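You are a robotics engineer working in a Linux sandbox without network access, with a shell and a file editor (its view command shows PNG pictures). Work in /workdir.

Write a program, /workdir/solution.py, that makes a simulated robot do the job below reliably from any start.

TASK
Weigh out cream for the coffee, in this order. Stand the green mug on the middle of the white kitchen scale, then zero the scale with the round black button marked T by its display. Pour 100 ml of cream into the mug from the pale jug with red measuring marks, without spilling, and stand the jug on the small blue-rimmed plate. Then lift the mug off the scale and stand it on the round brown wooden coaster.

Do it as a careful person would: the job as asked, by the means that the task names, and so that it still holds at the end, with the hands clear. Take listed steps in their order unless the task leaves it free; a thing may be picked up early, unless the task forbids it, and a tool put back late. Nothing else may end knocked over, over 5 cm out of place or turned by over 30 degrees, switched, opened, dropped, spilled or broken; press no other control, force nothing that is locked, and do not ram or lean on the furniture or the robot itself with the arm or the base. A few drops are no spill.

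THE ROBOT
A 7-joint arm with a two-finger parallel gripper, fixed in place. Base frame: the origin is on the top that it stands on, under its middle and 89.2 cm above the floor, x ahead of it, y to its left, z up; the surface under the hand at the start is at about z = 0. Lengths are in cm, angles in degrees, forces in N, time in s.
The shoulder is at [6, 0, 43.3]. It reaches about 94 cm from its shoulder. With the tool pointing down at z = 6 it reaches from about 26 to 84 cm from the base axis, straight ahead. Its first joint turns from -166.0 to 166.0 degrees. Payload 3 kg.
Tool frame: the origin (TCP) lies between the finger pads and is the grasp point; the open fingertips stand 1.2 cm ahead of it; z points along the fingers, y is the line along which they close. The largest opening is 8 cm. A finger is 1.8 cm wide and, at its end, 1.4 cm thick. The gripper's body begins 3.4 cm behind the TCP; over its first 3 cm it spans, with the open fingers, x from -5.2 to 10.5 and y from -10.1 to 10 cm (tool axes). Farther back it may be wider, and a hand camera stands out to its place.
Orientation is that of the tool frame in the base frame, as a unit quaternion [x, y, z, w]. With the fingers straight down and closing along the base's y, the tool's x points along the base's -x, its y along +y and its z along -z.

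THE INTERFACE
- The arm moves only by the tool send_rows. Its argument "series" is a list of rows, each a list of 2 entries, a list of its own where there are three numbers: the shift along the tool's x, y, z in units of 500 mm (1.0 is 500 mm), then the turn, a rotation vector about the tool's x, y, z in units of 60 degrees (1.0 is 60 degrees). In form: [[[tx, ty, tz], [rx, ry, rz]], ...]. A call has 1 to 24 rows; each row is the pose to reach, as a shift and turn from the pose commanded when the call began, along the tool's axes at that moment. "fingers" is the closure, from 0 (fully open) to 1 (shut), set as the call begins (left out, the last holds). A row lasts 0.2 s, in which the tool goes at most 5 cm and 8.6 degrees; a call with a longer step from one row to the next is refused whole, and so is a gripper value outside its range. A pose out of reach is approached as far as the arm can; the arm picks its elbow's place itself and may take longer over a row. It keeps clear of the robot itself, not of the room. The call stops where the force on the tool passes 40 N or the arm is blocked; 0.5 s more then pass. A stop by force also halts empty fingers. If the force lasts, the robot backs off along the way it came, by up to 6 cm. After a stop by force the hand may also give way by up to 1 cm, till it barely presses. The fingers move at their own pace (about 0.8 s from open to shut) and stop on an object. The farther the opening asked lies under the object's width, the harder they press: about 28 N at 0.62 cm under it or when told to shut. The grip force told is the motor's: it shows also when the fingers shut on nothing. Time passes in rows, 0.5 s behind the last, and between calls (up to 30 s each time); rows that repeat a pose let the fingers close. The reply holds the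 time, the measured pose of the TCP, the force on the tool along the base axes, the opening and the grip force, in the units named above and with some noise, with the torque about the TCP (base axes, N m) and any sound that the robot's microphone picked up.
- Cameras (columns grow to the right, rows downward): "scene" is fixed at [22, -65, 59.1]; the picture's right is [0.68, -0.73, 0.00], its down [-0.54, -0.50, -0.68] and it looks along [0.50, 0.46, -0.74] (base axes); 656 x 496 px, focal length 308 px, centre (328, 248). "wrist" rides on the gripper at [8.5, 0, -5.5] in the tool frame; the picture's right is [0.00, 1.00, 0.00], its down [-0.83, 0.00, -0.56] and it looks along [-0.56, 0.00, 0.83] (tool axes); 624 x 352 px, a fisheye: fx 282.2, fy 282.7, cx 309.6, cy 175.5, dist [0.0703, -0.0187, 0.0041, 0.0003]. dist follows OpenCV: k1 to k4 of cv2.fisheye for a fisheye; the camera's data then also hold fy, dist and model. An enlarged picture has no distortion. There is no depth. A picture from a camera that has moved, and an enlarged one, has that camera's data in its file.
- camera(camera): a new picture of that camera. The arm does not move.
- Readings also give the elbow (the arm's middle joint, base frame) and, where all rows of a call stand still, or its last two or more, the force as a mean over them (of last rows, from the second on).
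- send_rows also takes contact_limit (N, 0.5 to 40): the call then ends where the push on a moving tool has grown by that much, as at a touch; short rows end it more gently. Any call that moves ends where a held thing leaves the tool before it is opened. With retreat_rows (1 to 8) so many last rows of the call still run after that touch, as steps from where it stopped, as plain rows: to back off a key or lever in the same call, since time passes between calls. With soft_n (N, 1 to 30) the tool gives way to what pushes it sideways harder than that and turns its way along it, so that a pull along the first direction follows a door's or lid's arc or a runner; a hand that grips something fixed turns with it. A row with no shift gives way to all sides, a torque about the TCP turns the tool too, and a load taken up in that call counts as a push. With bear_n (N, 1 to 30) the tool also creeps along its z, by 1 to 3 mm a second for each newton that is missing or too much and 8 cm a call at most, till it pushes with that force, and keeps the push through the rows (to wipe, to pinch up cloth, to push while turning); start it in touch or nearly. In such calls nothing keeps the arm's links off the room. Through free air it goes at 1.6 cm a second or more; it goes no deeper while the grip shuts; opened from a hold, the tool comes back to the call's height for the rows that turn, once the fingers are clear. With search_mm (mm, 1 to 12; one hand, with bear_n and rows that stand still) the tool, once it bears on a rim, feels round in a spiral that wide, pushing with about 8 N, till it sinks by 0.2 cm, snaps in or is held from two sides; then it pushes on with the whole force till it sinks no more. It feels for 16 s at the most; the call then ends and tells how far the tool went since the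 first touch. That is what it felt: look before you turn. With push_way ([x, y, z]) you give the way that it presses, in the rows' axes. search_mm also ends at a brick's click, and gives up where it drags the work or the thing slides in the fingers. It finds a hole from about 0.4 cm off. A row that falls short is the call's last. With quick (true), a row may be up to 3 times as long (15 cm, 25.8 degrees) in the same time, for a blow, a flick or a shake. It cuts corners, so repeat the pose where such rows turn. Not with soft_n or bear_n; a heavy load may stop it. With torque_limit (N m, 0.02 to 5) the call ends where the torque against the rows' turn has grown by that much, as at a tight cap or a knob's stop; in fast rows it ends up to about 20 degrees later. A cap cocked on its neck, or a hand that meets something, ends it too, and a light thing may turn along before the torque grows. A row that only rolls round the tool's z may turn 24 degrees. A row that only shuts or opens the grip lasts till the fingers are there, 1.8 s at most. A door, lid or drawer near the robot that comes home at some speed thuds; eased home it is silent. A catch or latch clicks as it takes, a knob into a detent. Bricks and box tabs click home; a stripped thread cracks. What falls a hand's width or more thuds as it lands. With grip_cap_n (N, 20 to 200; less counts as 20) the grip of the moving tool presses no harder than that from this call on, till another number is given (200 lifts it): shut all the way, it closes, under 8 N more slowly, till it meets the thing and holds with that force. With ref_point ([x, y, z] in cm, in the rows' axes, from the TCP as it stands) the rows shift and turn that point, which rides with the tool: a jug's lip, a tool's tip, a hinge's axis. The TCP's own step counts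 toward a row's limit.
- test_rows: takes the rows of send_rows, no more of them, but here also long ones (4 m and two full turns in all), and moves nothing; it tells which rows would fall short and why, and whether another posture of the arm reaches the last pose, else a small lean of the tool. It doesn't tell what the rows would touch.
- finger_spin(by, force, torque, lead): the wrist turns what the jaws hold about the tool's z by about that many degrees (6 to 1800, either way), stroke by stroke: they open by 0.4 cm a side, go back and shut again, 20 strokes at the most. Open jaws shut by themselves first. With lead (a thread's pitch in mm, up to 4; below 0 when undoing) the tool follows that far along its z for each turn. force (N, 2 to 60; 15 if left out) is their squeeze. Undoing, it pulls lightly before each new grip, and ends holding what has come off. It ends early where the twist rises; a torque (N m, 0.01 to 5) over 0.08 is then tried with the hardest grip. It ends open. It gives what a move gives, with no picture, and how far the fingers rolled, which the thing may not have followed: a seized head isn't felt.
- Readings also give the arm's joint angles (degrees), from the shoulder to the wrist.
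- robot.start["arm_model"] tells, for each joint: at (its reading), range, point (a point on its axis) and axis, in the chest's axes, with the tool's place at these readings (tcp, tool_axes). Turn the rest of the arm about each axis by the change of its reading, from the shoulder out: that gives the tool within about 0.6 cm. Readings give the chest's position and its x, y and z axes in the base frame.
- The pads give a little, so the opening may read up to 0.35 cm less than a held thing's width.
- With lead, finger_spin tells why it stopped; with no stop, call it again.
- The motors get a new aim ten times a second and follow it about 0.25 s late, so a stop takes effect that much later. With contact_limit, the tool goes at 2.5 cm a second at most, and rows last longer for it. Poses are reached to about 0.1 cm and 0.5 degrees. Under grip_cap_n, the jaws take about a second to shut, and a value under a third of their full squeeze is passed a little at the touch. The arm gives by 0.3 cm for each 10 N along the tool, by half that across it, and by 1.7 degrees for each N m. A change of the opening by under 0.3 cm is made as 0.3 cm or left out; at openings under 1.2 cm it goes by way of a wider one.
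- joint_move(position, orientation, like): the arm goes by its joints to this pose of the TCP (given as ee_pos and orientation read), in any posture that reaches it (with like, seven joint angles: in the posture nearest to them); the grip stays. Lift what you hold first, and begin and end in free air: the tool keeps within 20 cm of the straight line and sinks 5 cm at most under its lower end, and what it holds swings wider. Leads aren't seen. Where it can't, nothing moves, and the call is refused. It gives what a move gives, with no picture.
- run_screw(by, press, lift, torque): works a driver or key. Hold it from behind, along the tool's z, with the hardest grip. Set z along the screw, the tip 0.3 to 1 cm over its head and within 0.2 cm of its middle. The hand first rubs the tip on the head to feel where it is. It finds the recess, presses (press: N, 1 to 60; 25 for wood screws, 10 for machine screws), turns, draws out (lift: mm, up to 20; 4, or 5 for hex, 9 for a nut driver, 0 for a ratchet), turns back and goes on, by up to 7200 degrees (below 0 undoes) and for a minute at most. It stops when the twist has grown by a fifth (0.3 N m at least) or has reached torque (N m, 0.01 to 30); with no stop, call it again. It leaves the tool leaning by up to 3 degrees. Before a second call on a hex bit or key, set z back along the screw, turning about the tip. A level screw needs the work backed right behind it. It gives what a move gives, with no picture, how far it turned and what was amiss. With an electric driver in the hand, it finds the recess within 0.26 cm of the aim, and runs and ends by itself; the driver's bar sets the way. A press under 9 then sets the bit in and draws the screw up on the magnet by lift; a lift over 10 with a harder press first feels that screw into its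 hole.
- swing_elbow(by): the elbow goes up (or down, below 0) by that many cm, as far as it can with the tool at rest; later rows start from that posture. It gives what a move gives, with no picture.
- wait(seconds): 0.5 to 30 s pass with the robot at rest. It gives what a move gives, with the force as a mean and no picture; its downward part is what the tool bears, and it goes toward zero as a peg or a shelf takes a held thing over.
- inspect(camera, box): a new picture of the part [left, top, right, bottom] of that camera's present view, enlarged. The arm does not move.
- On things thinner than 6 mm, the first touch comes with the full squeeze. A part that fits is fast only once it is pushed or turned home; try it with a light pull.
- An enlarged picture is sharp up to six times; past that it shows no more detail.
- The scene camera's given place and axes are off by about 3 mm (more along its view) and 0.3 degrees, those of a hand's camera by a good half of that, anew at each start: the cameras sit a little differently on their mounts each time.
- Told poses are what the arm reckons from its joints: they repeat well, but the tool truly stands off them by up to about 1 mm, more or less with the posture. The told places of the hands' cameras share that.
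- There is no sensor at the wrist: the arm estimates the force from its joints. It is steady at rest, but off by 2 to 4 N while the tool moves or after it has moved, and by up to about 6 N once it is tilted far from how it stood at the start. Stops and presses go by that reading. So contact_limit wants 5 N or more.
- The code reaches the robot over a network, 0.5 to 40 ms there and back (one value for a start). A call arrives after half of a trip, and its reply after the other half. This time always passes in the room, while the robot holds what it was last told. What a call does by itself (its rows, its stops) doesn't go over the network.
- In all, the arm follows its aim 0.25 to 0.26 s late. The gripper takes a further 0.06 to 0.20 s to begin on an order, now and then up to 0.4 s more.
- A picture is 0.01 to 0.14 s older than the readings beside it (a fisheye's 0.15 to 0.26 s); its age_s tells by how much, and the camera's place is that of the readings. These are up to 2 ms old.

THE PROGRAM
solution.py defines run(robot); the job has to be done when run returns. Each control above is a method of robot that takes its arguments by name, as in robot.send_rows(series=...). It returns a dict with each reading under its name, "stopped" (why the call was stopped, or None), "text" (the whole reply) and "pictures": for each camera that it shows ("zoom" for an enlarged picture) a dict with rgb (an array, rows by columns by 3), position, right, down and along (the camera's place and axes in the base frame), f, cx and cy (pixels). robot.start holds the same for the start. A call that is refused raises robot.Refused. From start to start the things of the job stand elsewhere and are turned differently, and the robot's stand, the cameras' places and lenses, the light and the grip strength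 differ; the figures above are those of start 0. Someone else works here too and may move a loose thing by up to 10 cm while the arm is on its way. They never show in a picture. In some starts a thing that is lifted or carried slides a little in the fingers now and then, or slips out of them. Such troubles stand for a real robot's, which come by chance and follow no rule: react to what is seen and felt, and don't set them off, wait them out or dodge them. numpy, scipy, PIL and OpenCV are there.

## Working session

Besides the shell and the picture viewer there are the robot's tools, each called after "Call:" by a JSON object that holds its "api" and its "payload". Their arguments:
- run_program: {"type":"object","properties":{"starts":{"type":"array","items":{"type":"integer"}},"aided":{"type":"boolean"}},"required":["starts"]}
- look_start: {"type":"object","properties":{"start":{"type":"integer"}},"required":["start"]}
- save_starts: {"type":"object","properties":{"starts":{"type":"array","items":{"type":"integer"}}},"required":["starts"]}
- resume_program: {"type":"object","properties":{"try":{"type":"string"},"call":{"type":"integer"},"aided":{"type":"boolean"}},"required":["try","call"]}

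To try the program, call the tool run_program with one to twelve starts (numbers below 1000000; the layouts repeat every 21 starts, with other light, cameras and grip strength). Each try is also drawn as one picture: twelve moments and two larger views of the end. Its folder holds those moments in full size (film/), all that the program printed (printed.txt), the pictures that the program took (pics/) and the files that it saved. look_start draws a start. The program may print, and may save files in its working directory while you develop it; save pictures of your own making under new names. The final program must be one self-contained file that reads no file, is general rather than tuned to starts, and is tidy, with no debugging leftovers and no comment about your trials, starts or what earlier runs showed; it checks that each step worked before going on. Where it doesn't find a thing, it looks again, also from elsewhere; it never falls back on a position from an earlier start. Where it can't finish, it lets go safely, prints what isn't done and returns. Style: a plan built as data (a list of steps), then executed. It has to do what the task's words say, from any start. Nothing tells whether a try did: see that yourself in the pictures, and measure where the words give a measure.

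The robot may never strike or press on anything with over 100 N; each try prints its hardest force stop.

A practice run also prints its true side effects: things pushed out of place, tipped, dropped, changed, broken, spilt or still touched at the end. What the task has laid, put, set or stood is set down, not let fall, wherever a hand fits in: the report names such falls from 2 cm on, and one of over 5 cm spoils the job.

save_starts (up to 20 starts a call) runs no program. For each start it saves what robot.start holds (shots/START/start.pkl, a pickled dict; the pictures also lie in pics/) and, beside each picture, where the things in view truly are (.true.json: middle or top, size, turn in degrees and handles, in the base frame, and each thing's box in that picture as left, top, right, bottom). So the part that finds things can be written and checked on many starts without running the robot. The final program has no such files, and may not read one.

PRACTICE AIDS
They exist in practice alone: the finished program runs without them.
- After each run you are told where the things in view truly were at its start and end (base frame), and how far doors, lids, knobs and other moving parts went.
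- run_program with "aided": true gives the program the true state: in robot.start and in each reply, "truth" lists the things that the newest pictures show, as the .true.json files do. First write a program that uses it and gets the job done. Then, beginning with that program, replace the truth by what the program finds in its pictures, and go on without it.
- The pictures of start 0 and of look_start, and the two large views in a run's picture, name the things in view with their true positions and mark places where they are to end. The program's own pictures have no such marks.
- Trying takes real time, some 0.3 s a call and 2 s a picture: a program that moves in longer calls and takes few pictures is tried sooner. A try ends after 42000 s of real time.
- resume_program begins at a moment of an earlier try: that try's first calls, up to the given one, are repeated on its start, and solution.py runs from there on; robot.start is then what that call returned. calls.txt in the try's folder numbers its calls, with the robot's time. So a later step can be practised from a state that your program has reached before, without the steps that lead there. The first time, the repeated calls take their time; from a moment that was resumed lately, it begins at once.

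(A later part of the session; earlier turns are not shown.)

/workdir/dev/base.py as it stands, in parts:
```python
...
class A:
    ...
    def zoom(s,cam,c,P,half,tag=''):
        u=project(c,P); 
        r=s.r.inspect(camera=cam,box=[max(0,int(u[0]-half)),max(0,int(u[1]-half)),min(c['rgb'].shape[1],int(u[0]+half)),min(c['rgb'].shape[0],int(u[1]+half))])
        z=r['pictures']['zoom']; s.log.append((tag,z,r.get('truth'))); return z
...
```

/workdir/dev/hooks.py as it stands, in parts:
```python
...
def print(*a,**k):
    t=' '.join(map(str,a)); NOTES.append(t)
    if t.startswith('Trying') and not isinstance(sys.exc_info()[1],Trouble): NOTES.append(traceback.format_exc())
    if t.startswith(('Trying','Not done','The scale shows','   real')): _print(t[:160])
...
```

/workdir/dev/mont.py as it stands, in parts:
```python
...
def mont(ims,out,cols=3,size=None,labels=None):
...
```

```bash
cd /workdir && cat > dev/endcheck3.py <<'E'
import numpy as np,glob,cv2,sys
sys.path.insert(0,'/workdir/dev'); from mont import mont
E={328:((20.8,7.9,93),(22,6.9),(69.6,6.5,62),(68.7,4.9)),329:((24.7,2,125),(25.9,1.8),(93.7,8.3,67),(93,6.2)),
330:((20.3,13.3,135),(22,12.5),(78.4,-.2,43),(76.7,-1.5)),331:((64.2,-61.4,-50),(63.3,-60.2),(31.9,-4.6,-149),(33.9,-3.4)),
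332:((21.7,-22.4,61),(20.2,-24.2),(59,-60.5,130),(60.1,-62.3)),333:((25,15.8,125),(25.8,14.8),(79.9,12.1,92),(79.8,9.8)),
334:((15,-16.4,37),(13.5,-16.4),(81,-9.3,110),(81.6,-11.3)),335:((52.5,-9,118),(53.5,-10.6),(81.5,6.5,70),(81,4.7)),
336:((27,-44.3,8),(25.2,-44.5),(59.9,-67.3,152),(60.9,-68.4)),337:((16.6,-22.5,0),(15.1,-22.8),(56.8,-55.3,54),(55.4,-56.9)),
338:((19.2,6.1,106),(21.2,4.7),(88.3,3.9,-92),(88.7,5.6)),340:((10.8,83.9,10),(9.1,84),(.8,30.5,103),(1.1,28.7))}
def foot(t,o): return np.array(t[:2])-o*np.array([np.cos(np.radians(t[2])),np.sin(np.radians(t[2]))])
for s,(m,c,j,p) in E.items(): print(s,'mug off %.1f'%np.linalg.norm(foot(m,1.75)-c),'jug off %.1f'%np.linalg.norm(foot(j,2.15)-p))
ims=[cv2.imread(sorted(glob.glob(f'/workdir/runs/029_start{s}/pics/*zoom.png'))[-1]) for s in E]
mont(ims,'/workdir/dev/m.png',6,(190,190),list(E))
ims=[cv2.imread(sorted(glob.glob(f'/workdir/runs/029_start{s}/film/*.png'))[-1]) for s in E]
mont(ims,'/workdir/dev/m2.png',3,(480,300),list(E))
E
python3 dev/endcheck3.py; cat runs/029_start331/printed.txt; awk '{printf "%s:%s:%s%s ",$1,$2,substr($4,1,5),(NF>4?"["$5" "$6" "$7"]":"")}' runs/029_start331/calls.txt; echo; ls runs/029_start331/pics/*.png | xargs -n1 basename | grep -v zoom | tr '\n' ' '
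```

```text
328 mug off 1.3 jug off 0.3
329 mug off 1.2 jug off 0.2
330 mug off 0.6 jug off 0.2
331 mug off 0.3 jug off 0.2
332 mug off 0.7 jug off 0.3
333 mug off 0.5 jug off 0.2
334 mug off 1.1 jug off 0.1
335 mug off 0.2 jug off 0.3
336 mug off 0.1 jug off 0.9
337 mug off 0.4 jug off 0.2
338 mug off 1.5 jug off 0.6
340 mug off 0.4 jug off 0.3
Done: find the things.
Done: stand the mug on the middle of the scale.
Done: zero the scale.
The scale shows 98 g of cream.
Done: pour 100 ml of cream into the mug.
Done: stand the jug on the plate.
Done: stand the mug on the coaster.
Done: see that all is as it should be.
1:0.1:camer 2:0.1:camer 3:9.5:joint 4:9.5:camer 5:9.7:camer 6:12.8:joint 7:12.9:camer 8:17.8:joint 9:17.8:camer 10:22.0:joint 11:22.0:camer 12:27.0:joint 13:29.1:joint 14:29.2:camer 15:32.3:send_ 16:35.4:joint 17:35.5:camer 18:38.1:send_ 19:38.1:camer 20:40.6:send_ 21:42.3:send_ 22:44.5:send_ 23:44.5:camer 24:44.6:camer 25:44.9:test_ 26:48.4:send_ 27:48.5:camer 28:48.6:camer 29:50.4:send_ 30:54.2:send_ 31:55.8:send_ 32:57.3:send_ 33:58.7:send_ 34:60.3:joint 35:60.3:camer 36:62.2:send_ 37:64.0:joint 38:64.0:camer 39:64.0:camer 40:66.5:send_ 41:69.0:send_ 42:71.8:send_ 43:74.5:send_ 44:76.1:wait 45:76.1:inspe 46:81.0:send_ 47:84.1:joint 48:84.1:camer 49:86.4:send_ 50:86.4:camer 51:89.3:send_ 52:91.0:send_ 53:93.2:send_ 54:93.2:camer 55:93.3:camer 56:94.5:test_ 57:98.8:send_ 58:98.9:camer 59:99.0:camer 60:100.6:send_ 61:102.0:send_ 62:102.0:camer 63:102.0:camer 64:102.2:inspe 65:103.4:send_ 66:103.4:inspe 67:104.6:send_ 68:104.6:inspe 69:105.8:send_ 70:105.8:inspe 71:106.9:send_ 72:107.0:inspe 73:108.1:send_ 74:108.2:inspe 75:109.3:send_ 76:109.3:inspe 77:110.5:send_ 78:110.5:inspe 79:111.7:send_ 80:111.7:inspe 81:112.9:send_ 82:112.9:inspe 83:114.1:send_ 84:114.1:inspe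 85:115.4:send_ 86:115.4:inspe 87:116.6:send_ 88:116.6:inspe 89:117.8:send_ 90:117.8:inspe 91:119.0:send_ 92:119.0:inspe 93:120.2:send_ 94:120.2:inspe 95:121.4:send_ 96:121.4:inspe 97:122.6:send_ 98:122.6:inspe 99:123.8:send_ 100:123.8:inspe 101:125.0:send_ 102:125.0:inspe 103:126.2:send_ 104:126.2:inspe 105:127.3:send_ 106:127.4:inspe 107:128.5:send_ 108:128.6:inspe 109:129.7:send_ 110:129.8:inspe 111:130.9:send_ 112:130.9:inspe 113:132.1:send_ 114:132.1:inspe 115:133.3:send_ 116:133.3:inspe 117:134.5:send_ 118:134.5:inspe 119:135.7:send_ 120:136.7:wait 121:136.7:inspe 122:138.1:send_ 123:139.2:send_ 124:140.6:send_ 125:141.9:send_ 126:141.9:camer 127:142.0:camer 128:142.4:test_ 129:147.1:send_ 130:151.9:send_ 131:151.9:camer 132:152.0:camer 133:153.7:send_ 134:157.7:send_ 135:159.4:send_ 136:160.9:send_ 137:162.3:send_ 138:164.5:joint 139:164.5:camer 140:166.7:send_ 141:170.4:joint 142:170.4:camer 143:173.1:send_ 144:173.1:camer 145:175.5:send_ 146:177.2:send_ 147:178.8:send_ 148:178.8:camer 149:178.9:camer 150:179.2:test_ 151:183.9:send_ 152:183.9:camer 153:184.0:camer 154:186.2:send_ 155:190.0:send_ 156:191.6:send_ 157:193.1:send_ 158:194.4:send_ 159:196.0:joint 160:196.0:camer 161:196.2:camer 162:196.2:camer 
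000_scene.png 000_wrist.png 001_scene.png 002_wrist.png 005_wrist.png 006_scene.png 008_wrist.png 011_wrist.png 013_wrist.png 017_wrist.png 021_wrist.png 024_wrist.png 029_wrist.png 030_scene.png 033_wrist.png 034_scene.png 043_wrist.png 046_wrist.png 047_scene.png 058_wrist.png 061_wrist.png 066_wrist.png 067_scene.png 071_wrist.png 072_scene.png 075_wrist.png 076_scene.png 145_wrist.png 146_scene.png 151_wrist.png 152_scene.png 160_wrist.png 164_wrist.png 166_wrist.png 170_wrist.png 171_scene.png 174_wrist.png 175_scene.png 183_wrist.png 184_wrist.png 185_scene.png 
```

View /workdir/dev/m.png

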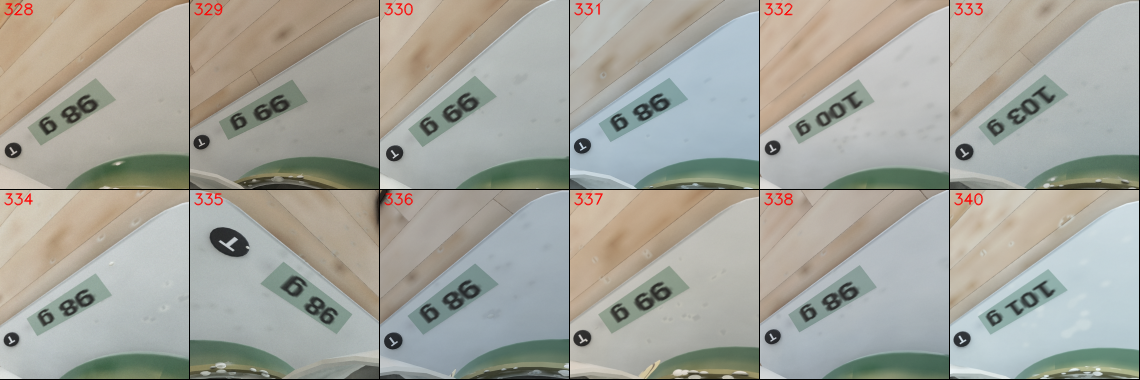

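View /workdir/dev/m2.png

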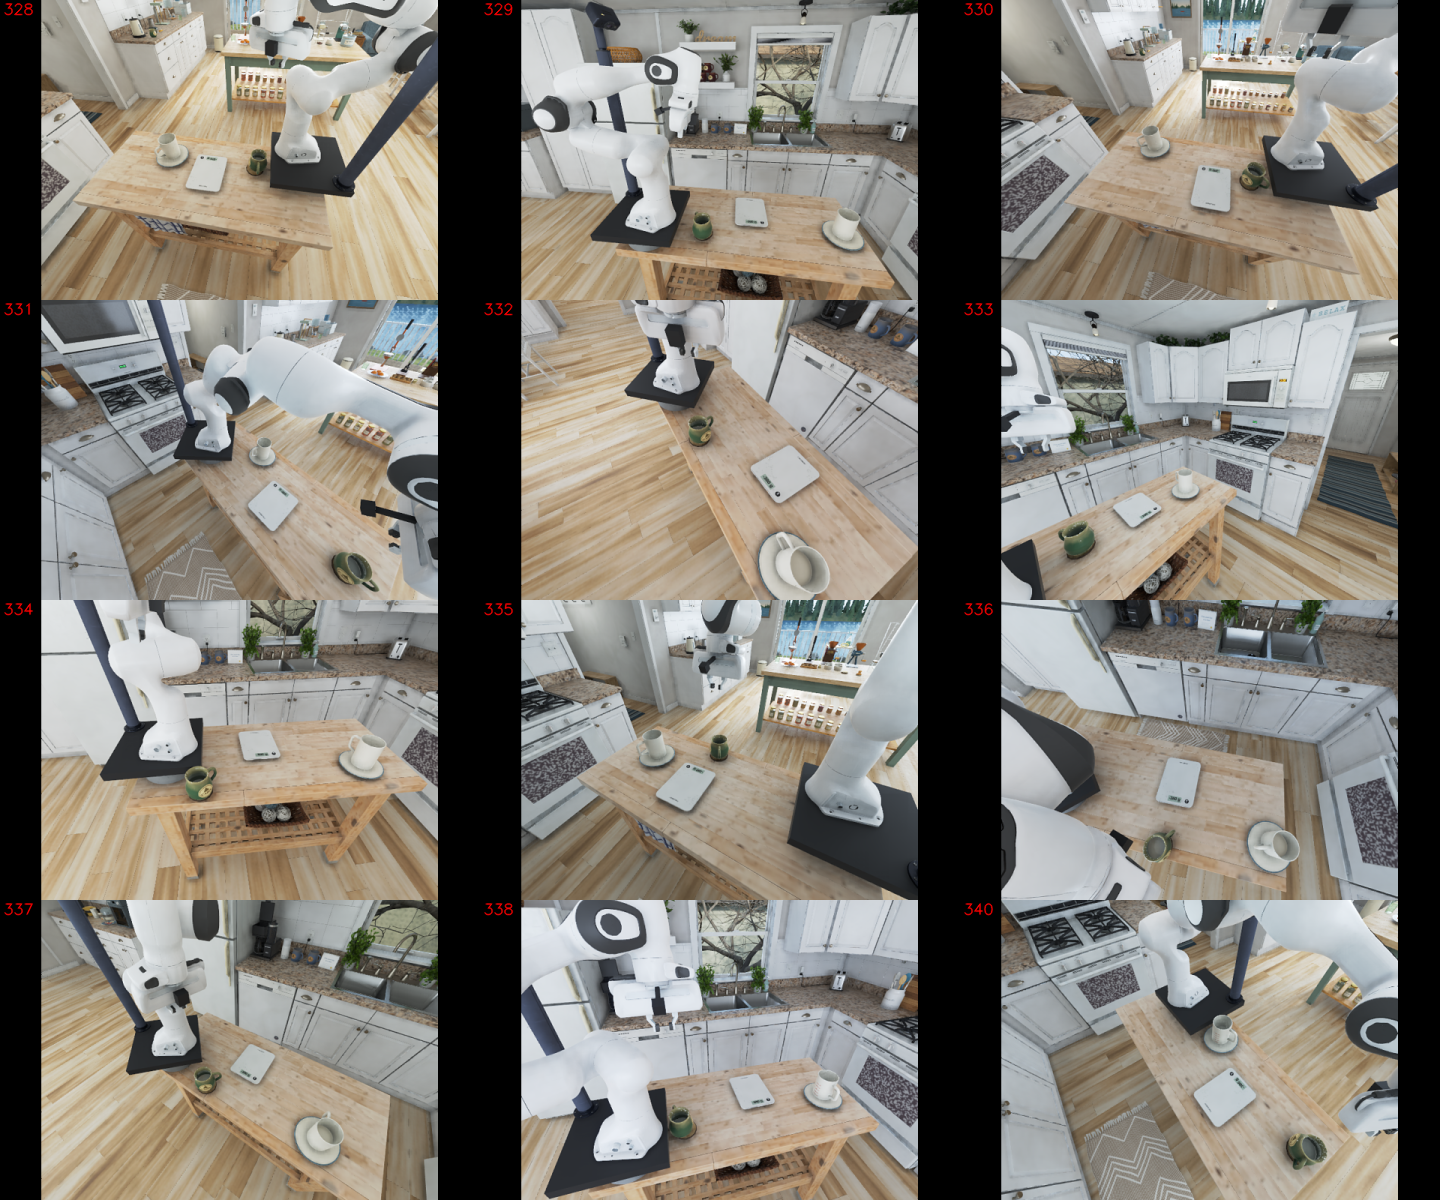

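View /workdir/runs/029_start331/film.png

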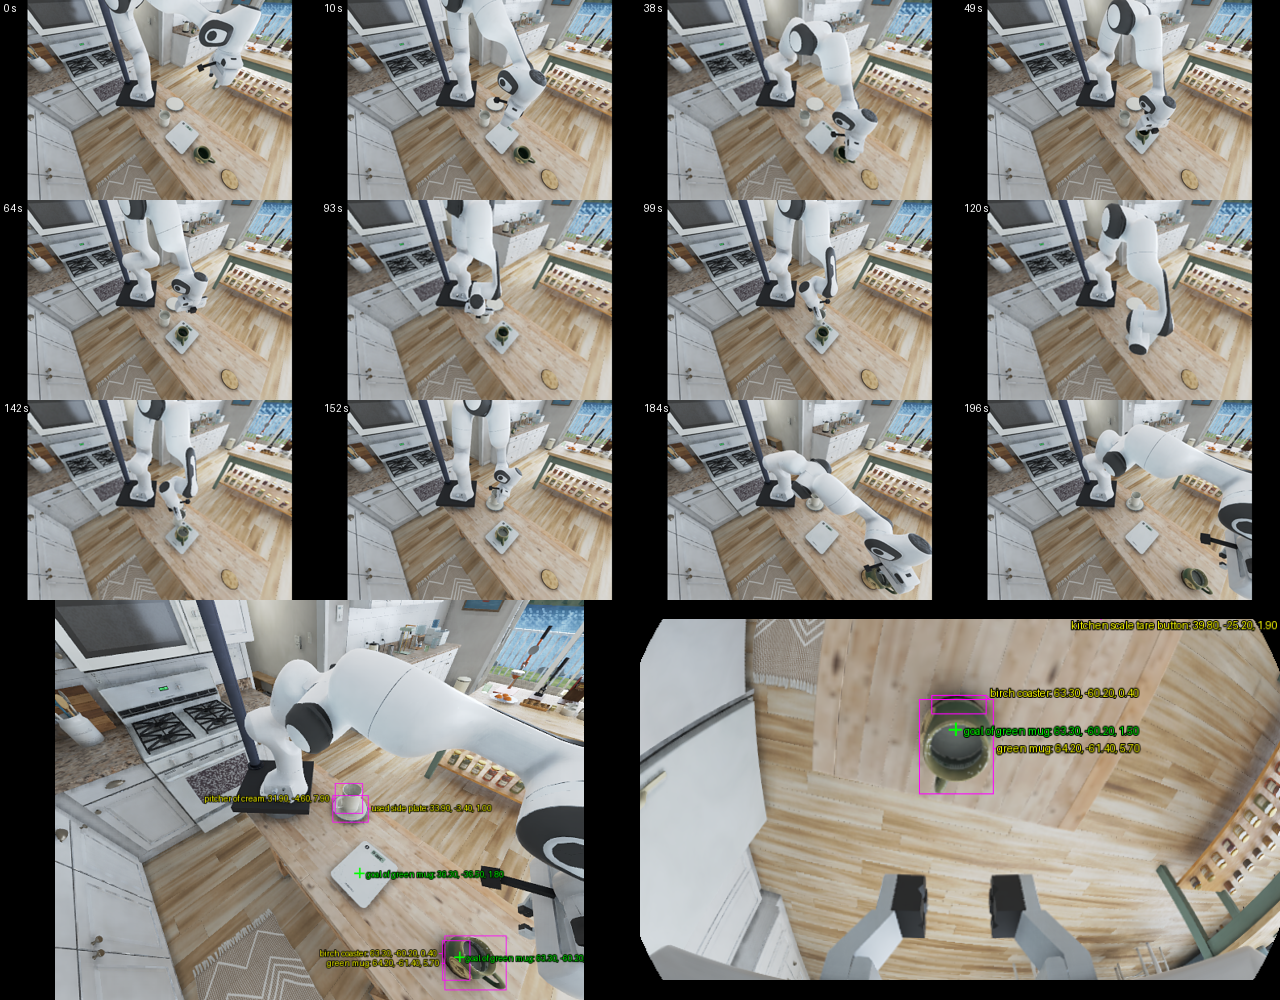

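```bash
cd /workdir && cmp solution.py dev/solution_029.py && echo same && wc -l solution.py && python3 -m py_compile solution.py && echo compiles && grep -nE "open\(|np\.load|pickle|imread|imwrite|truth|\.save\(" solution.py | head; grep -nE "^(import|from) " solution.py; ls -dt */ | head -20
```

```text
same
1768 solution.py
compiles
8:import contextlib
9:import copy
10:import functools
11:from dataclasses import dataclass, replace
13:import cv2
14:import numpy as np
15:from scipy.spatial.transform import Rotation
__pycache__/
dev/
runs/
src/
shots/
pics/
start0/
```

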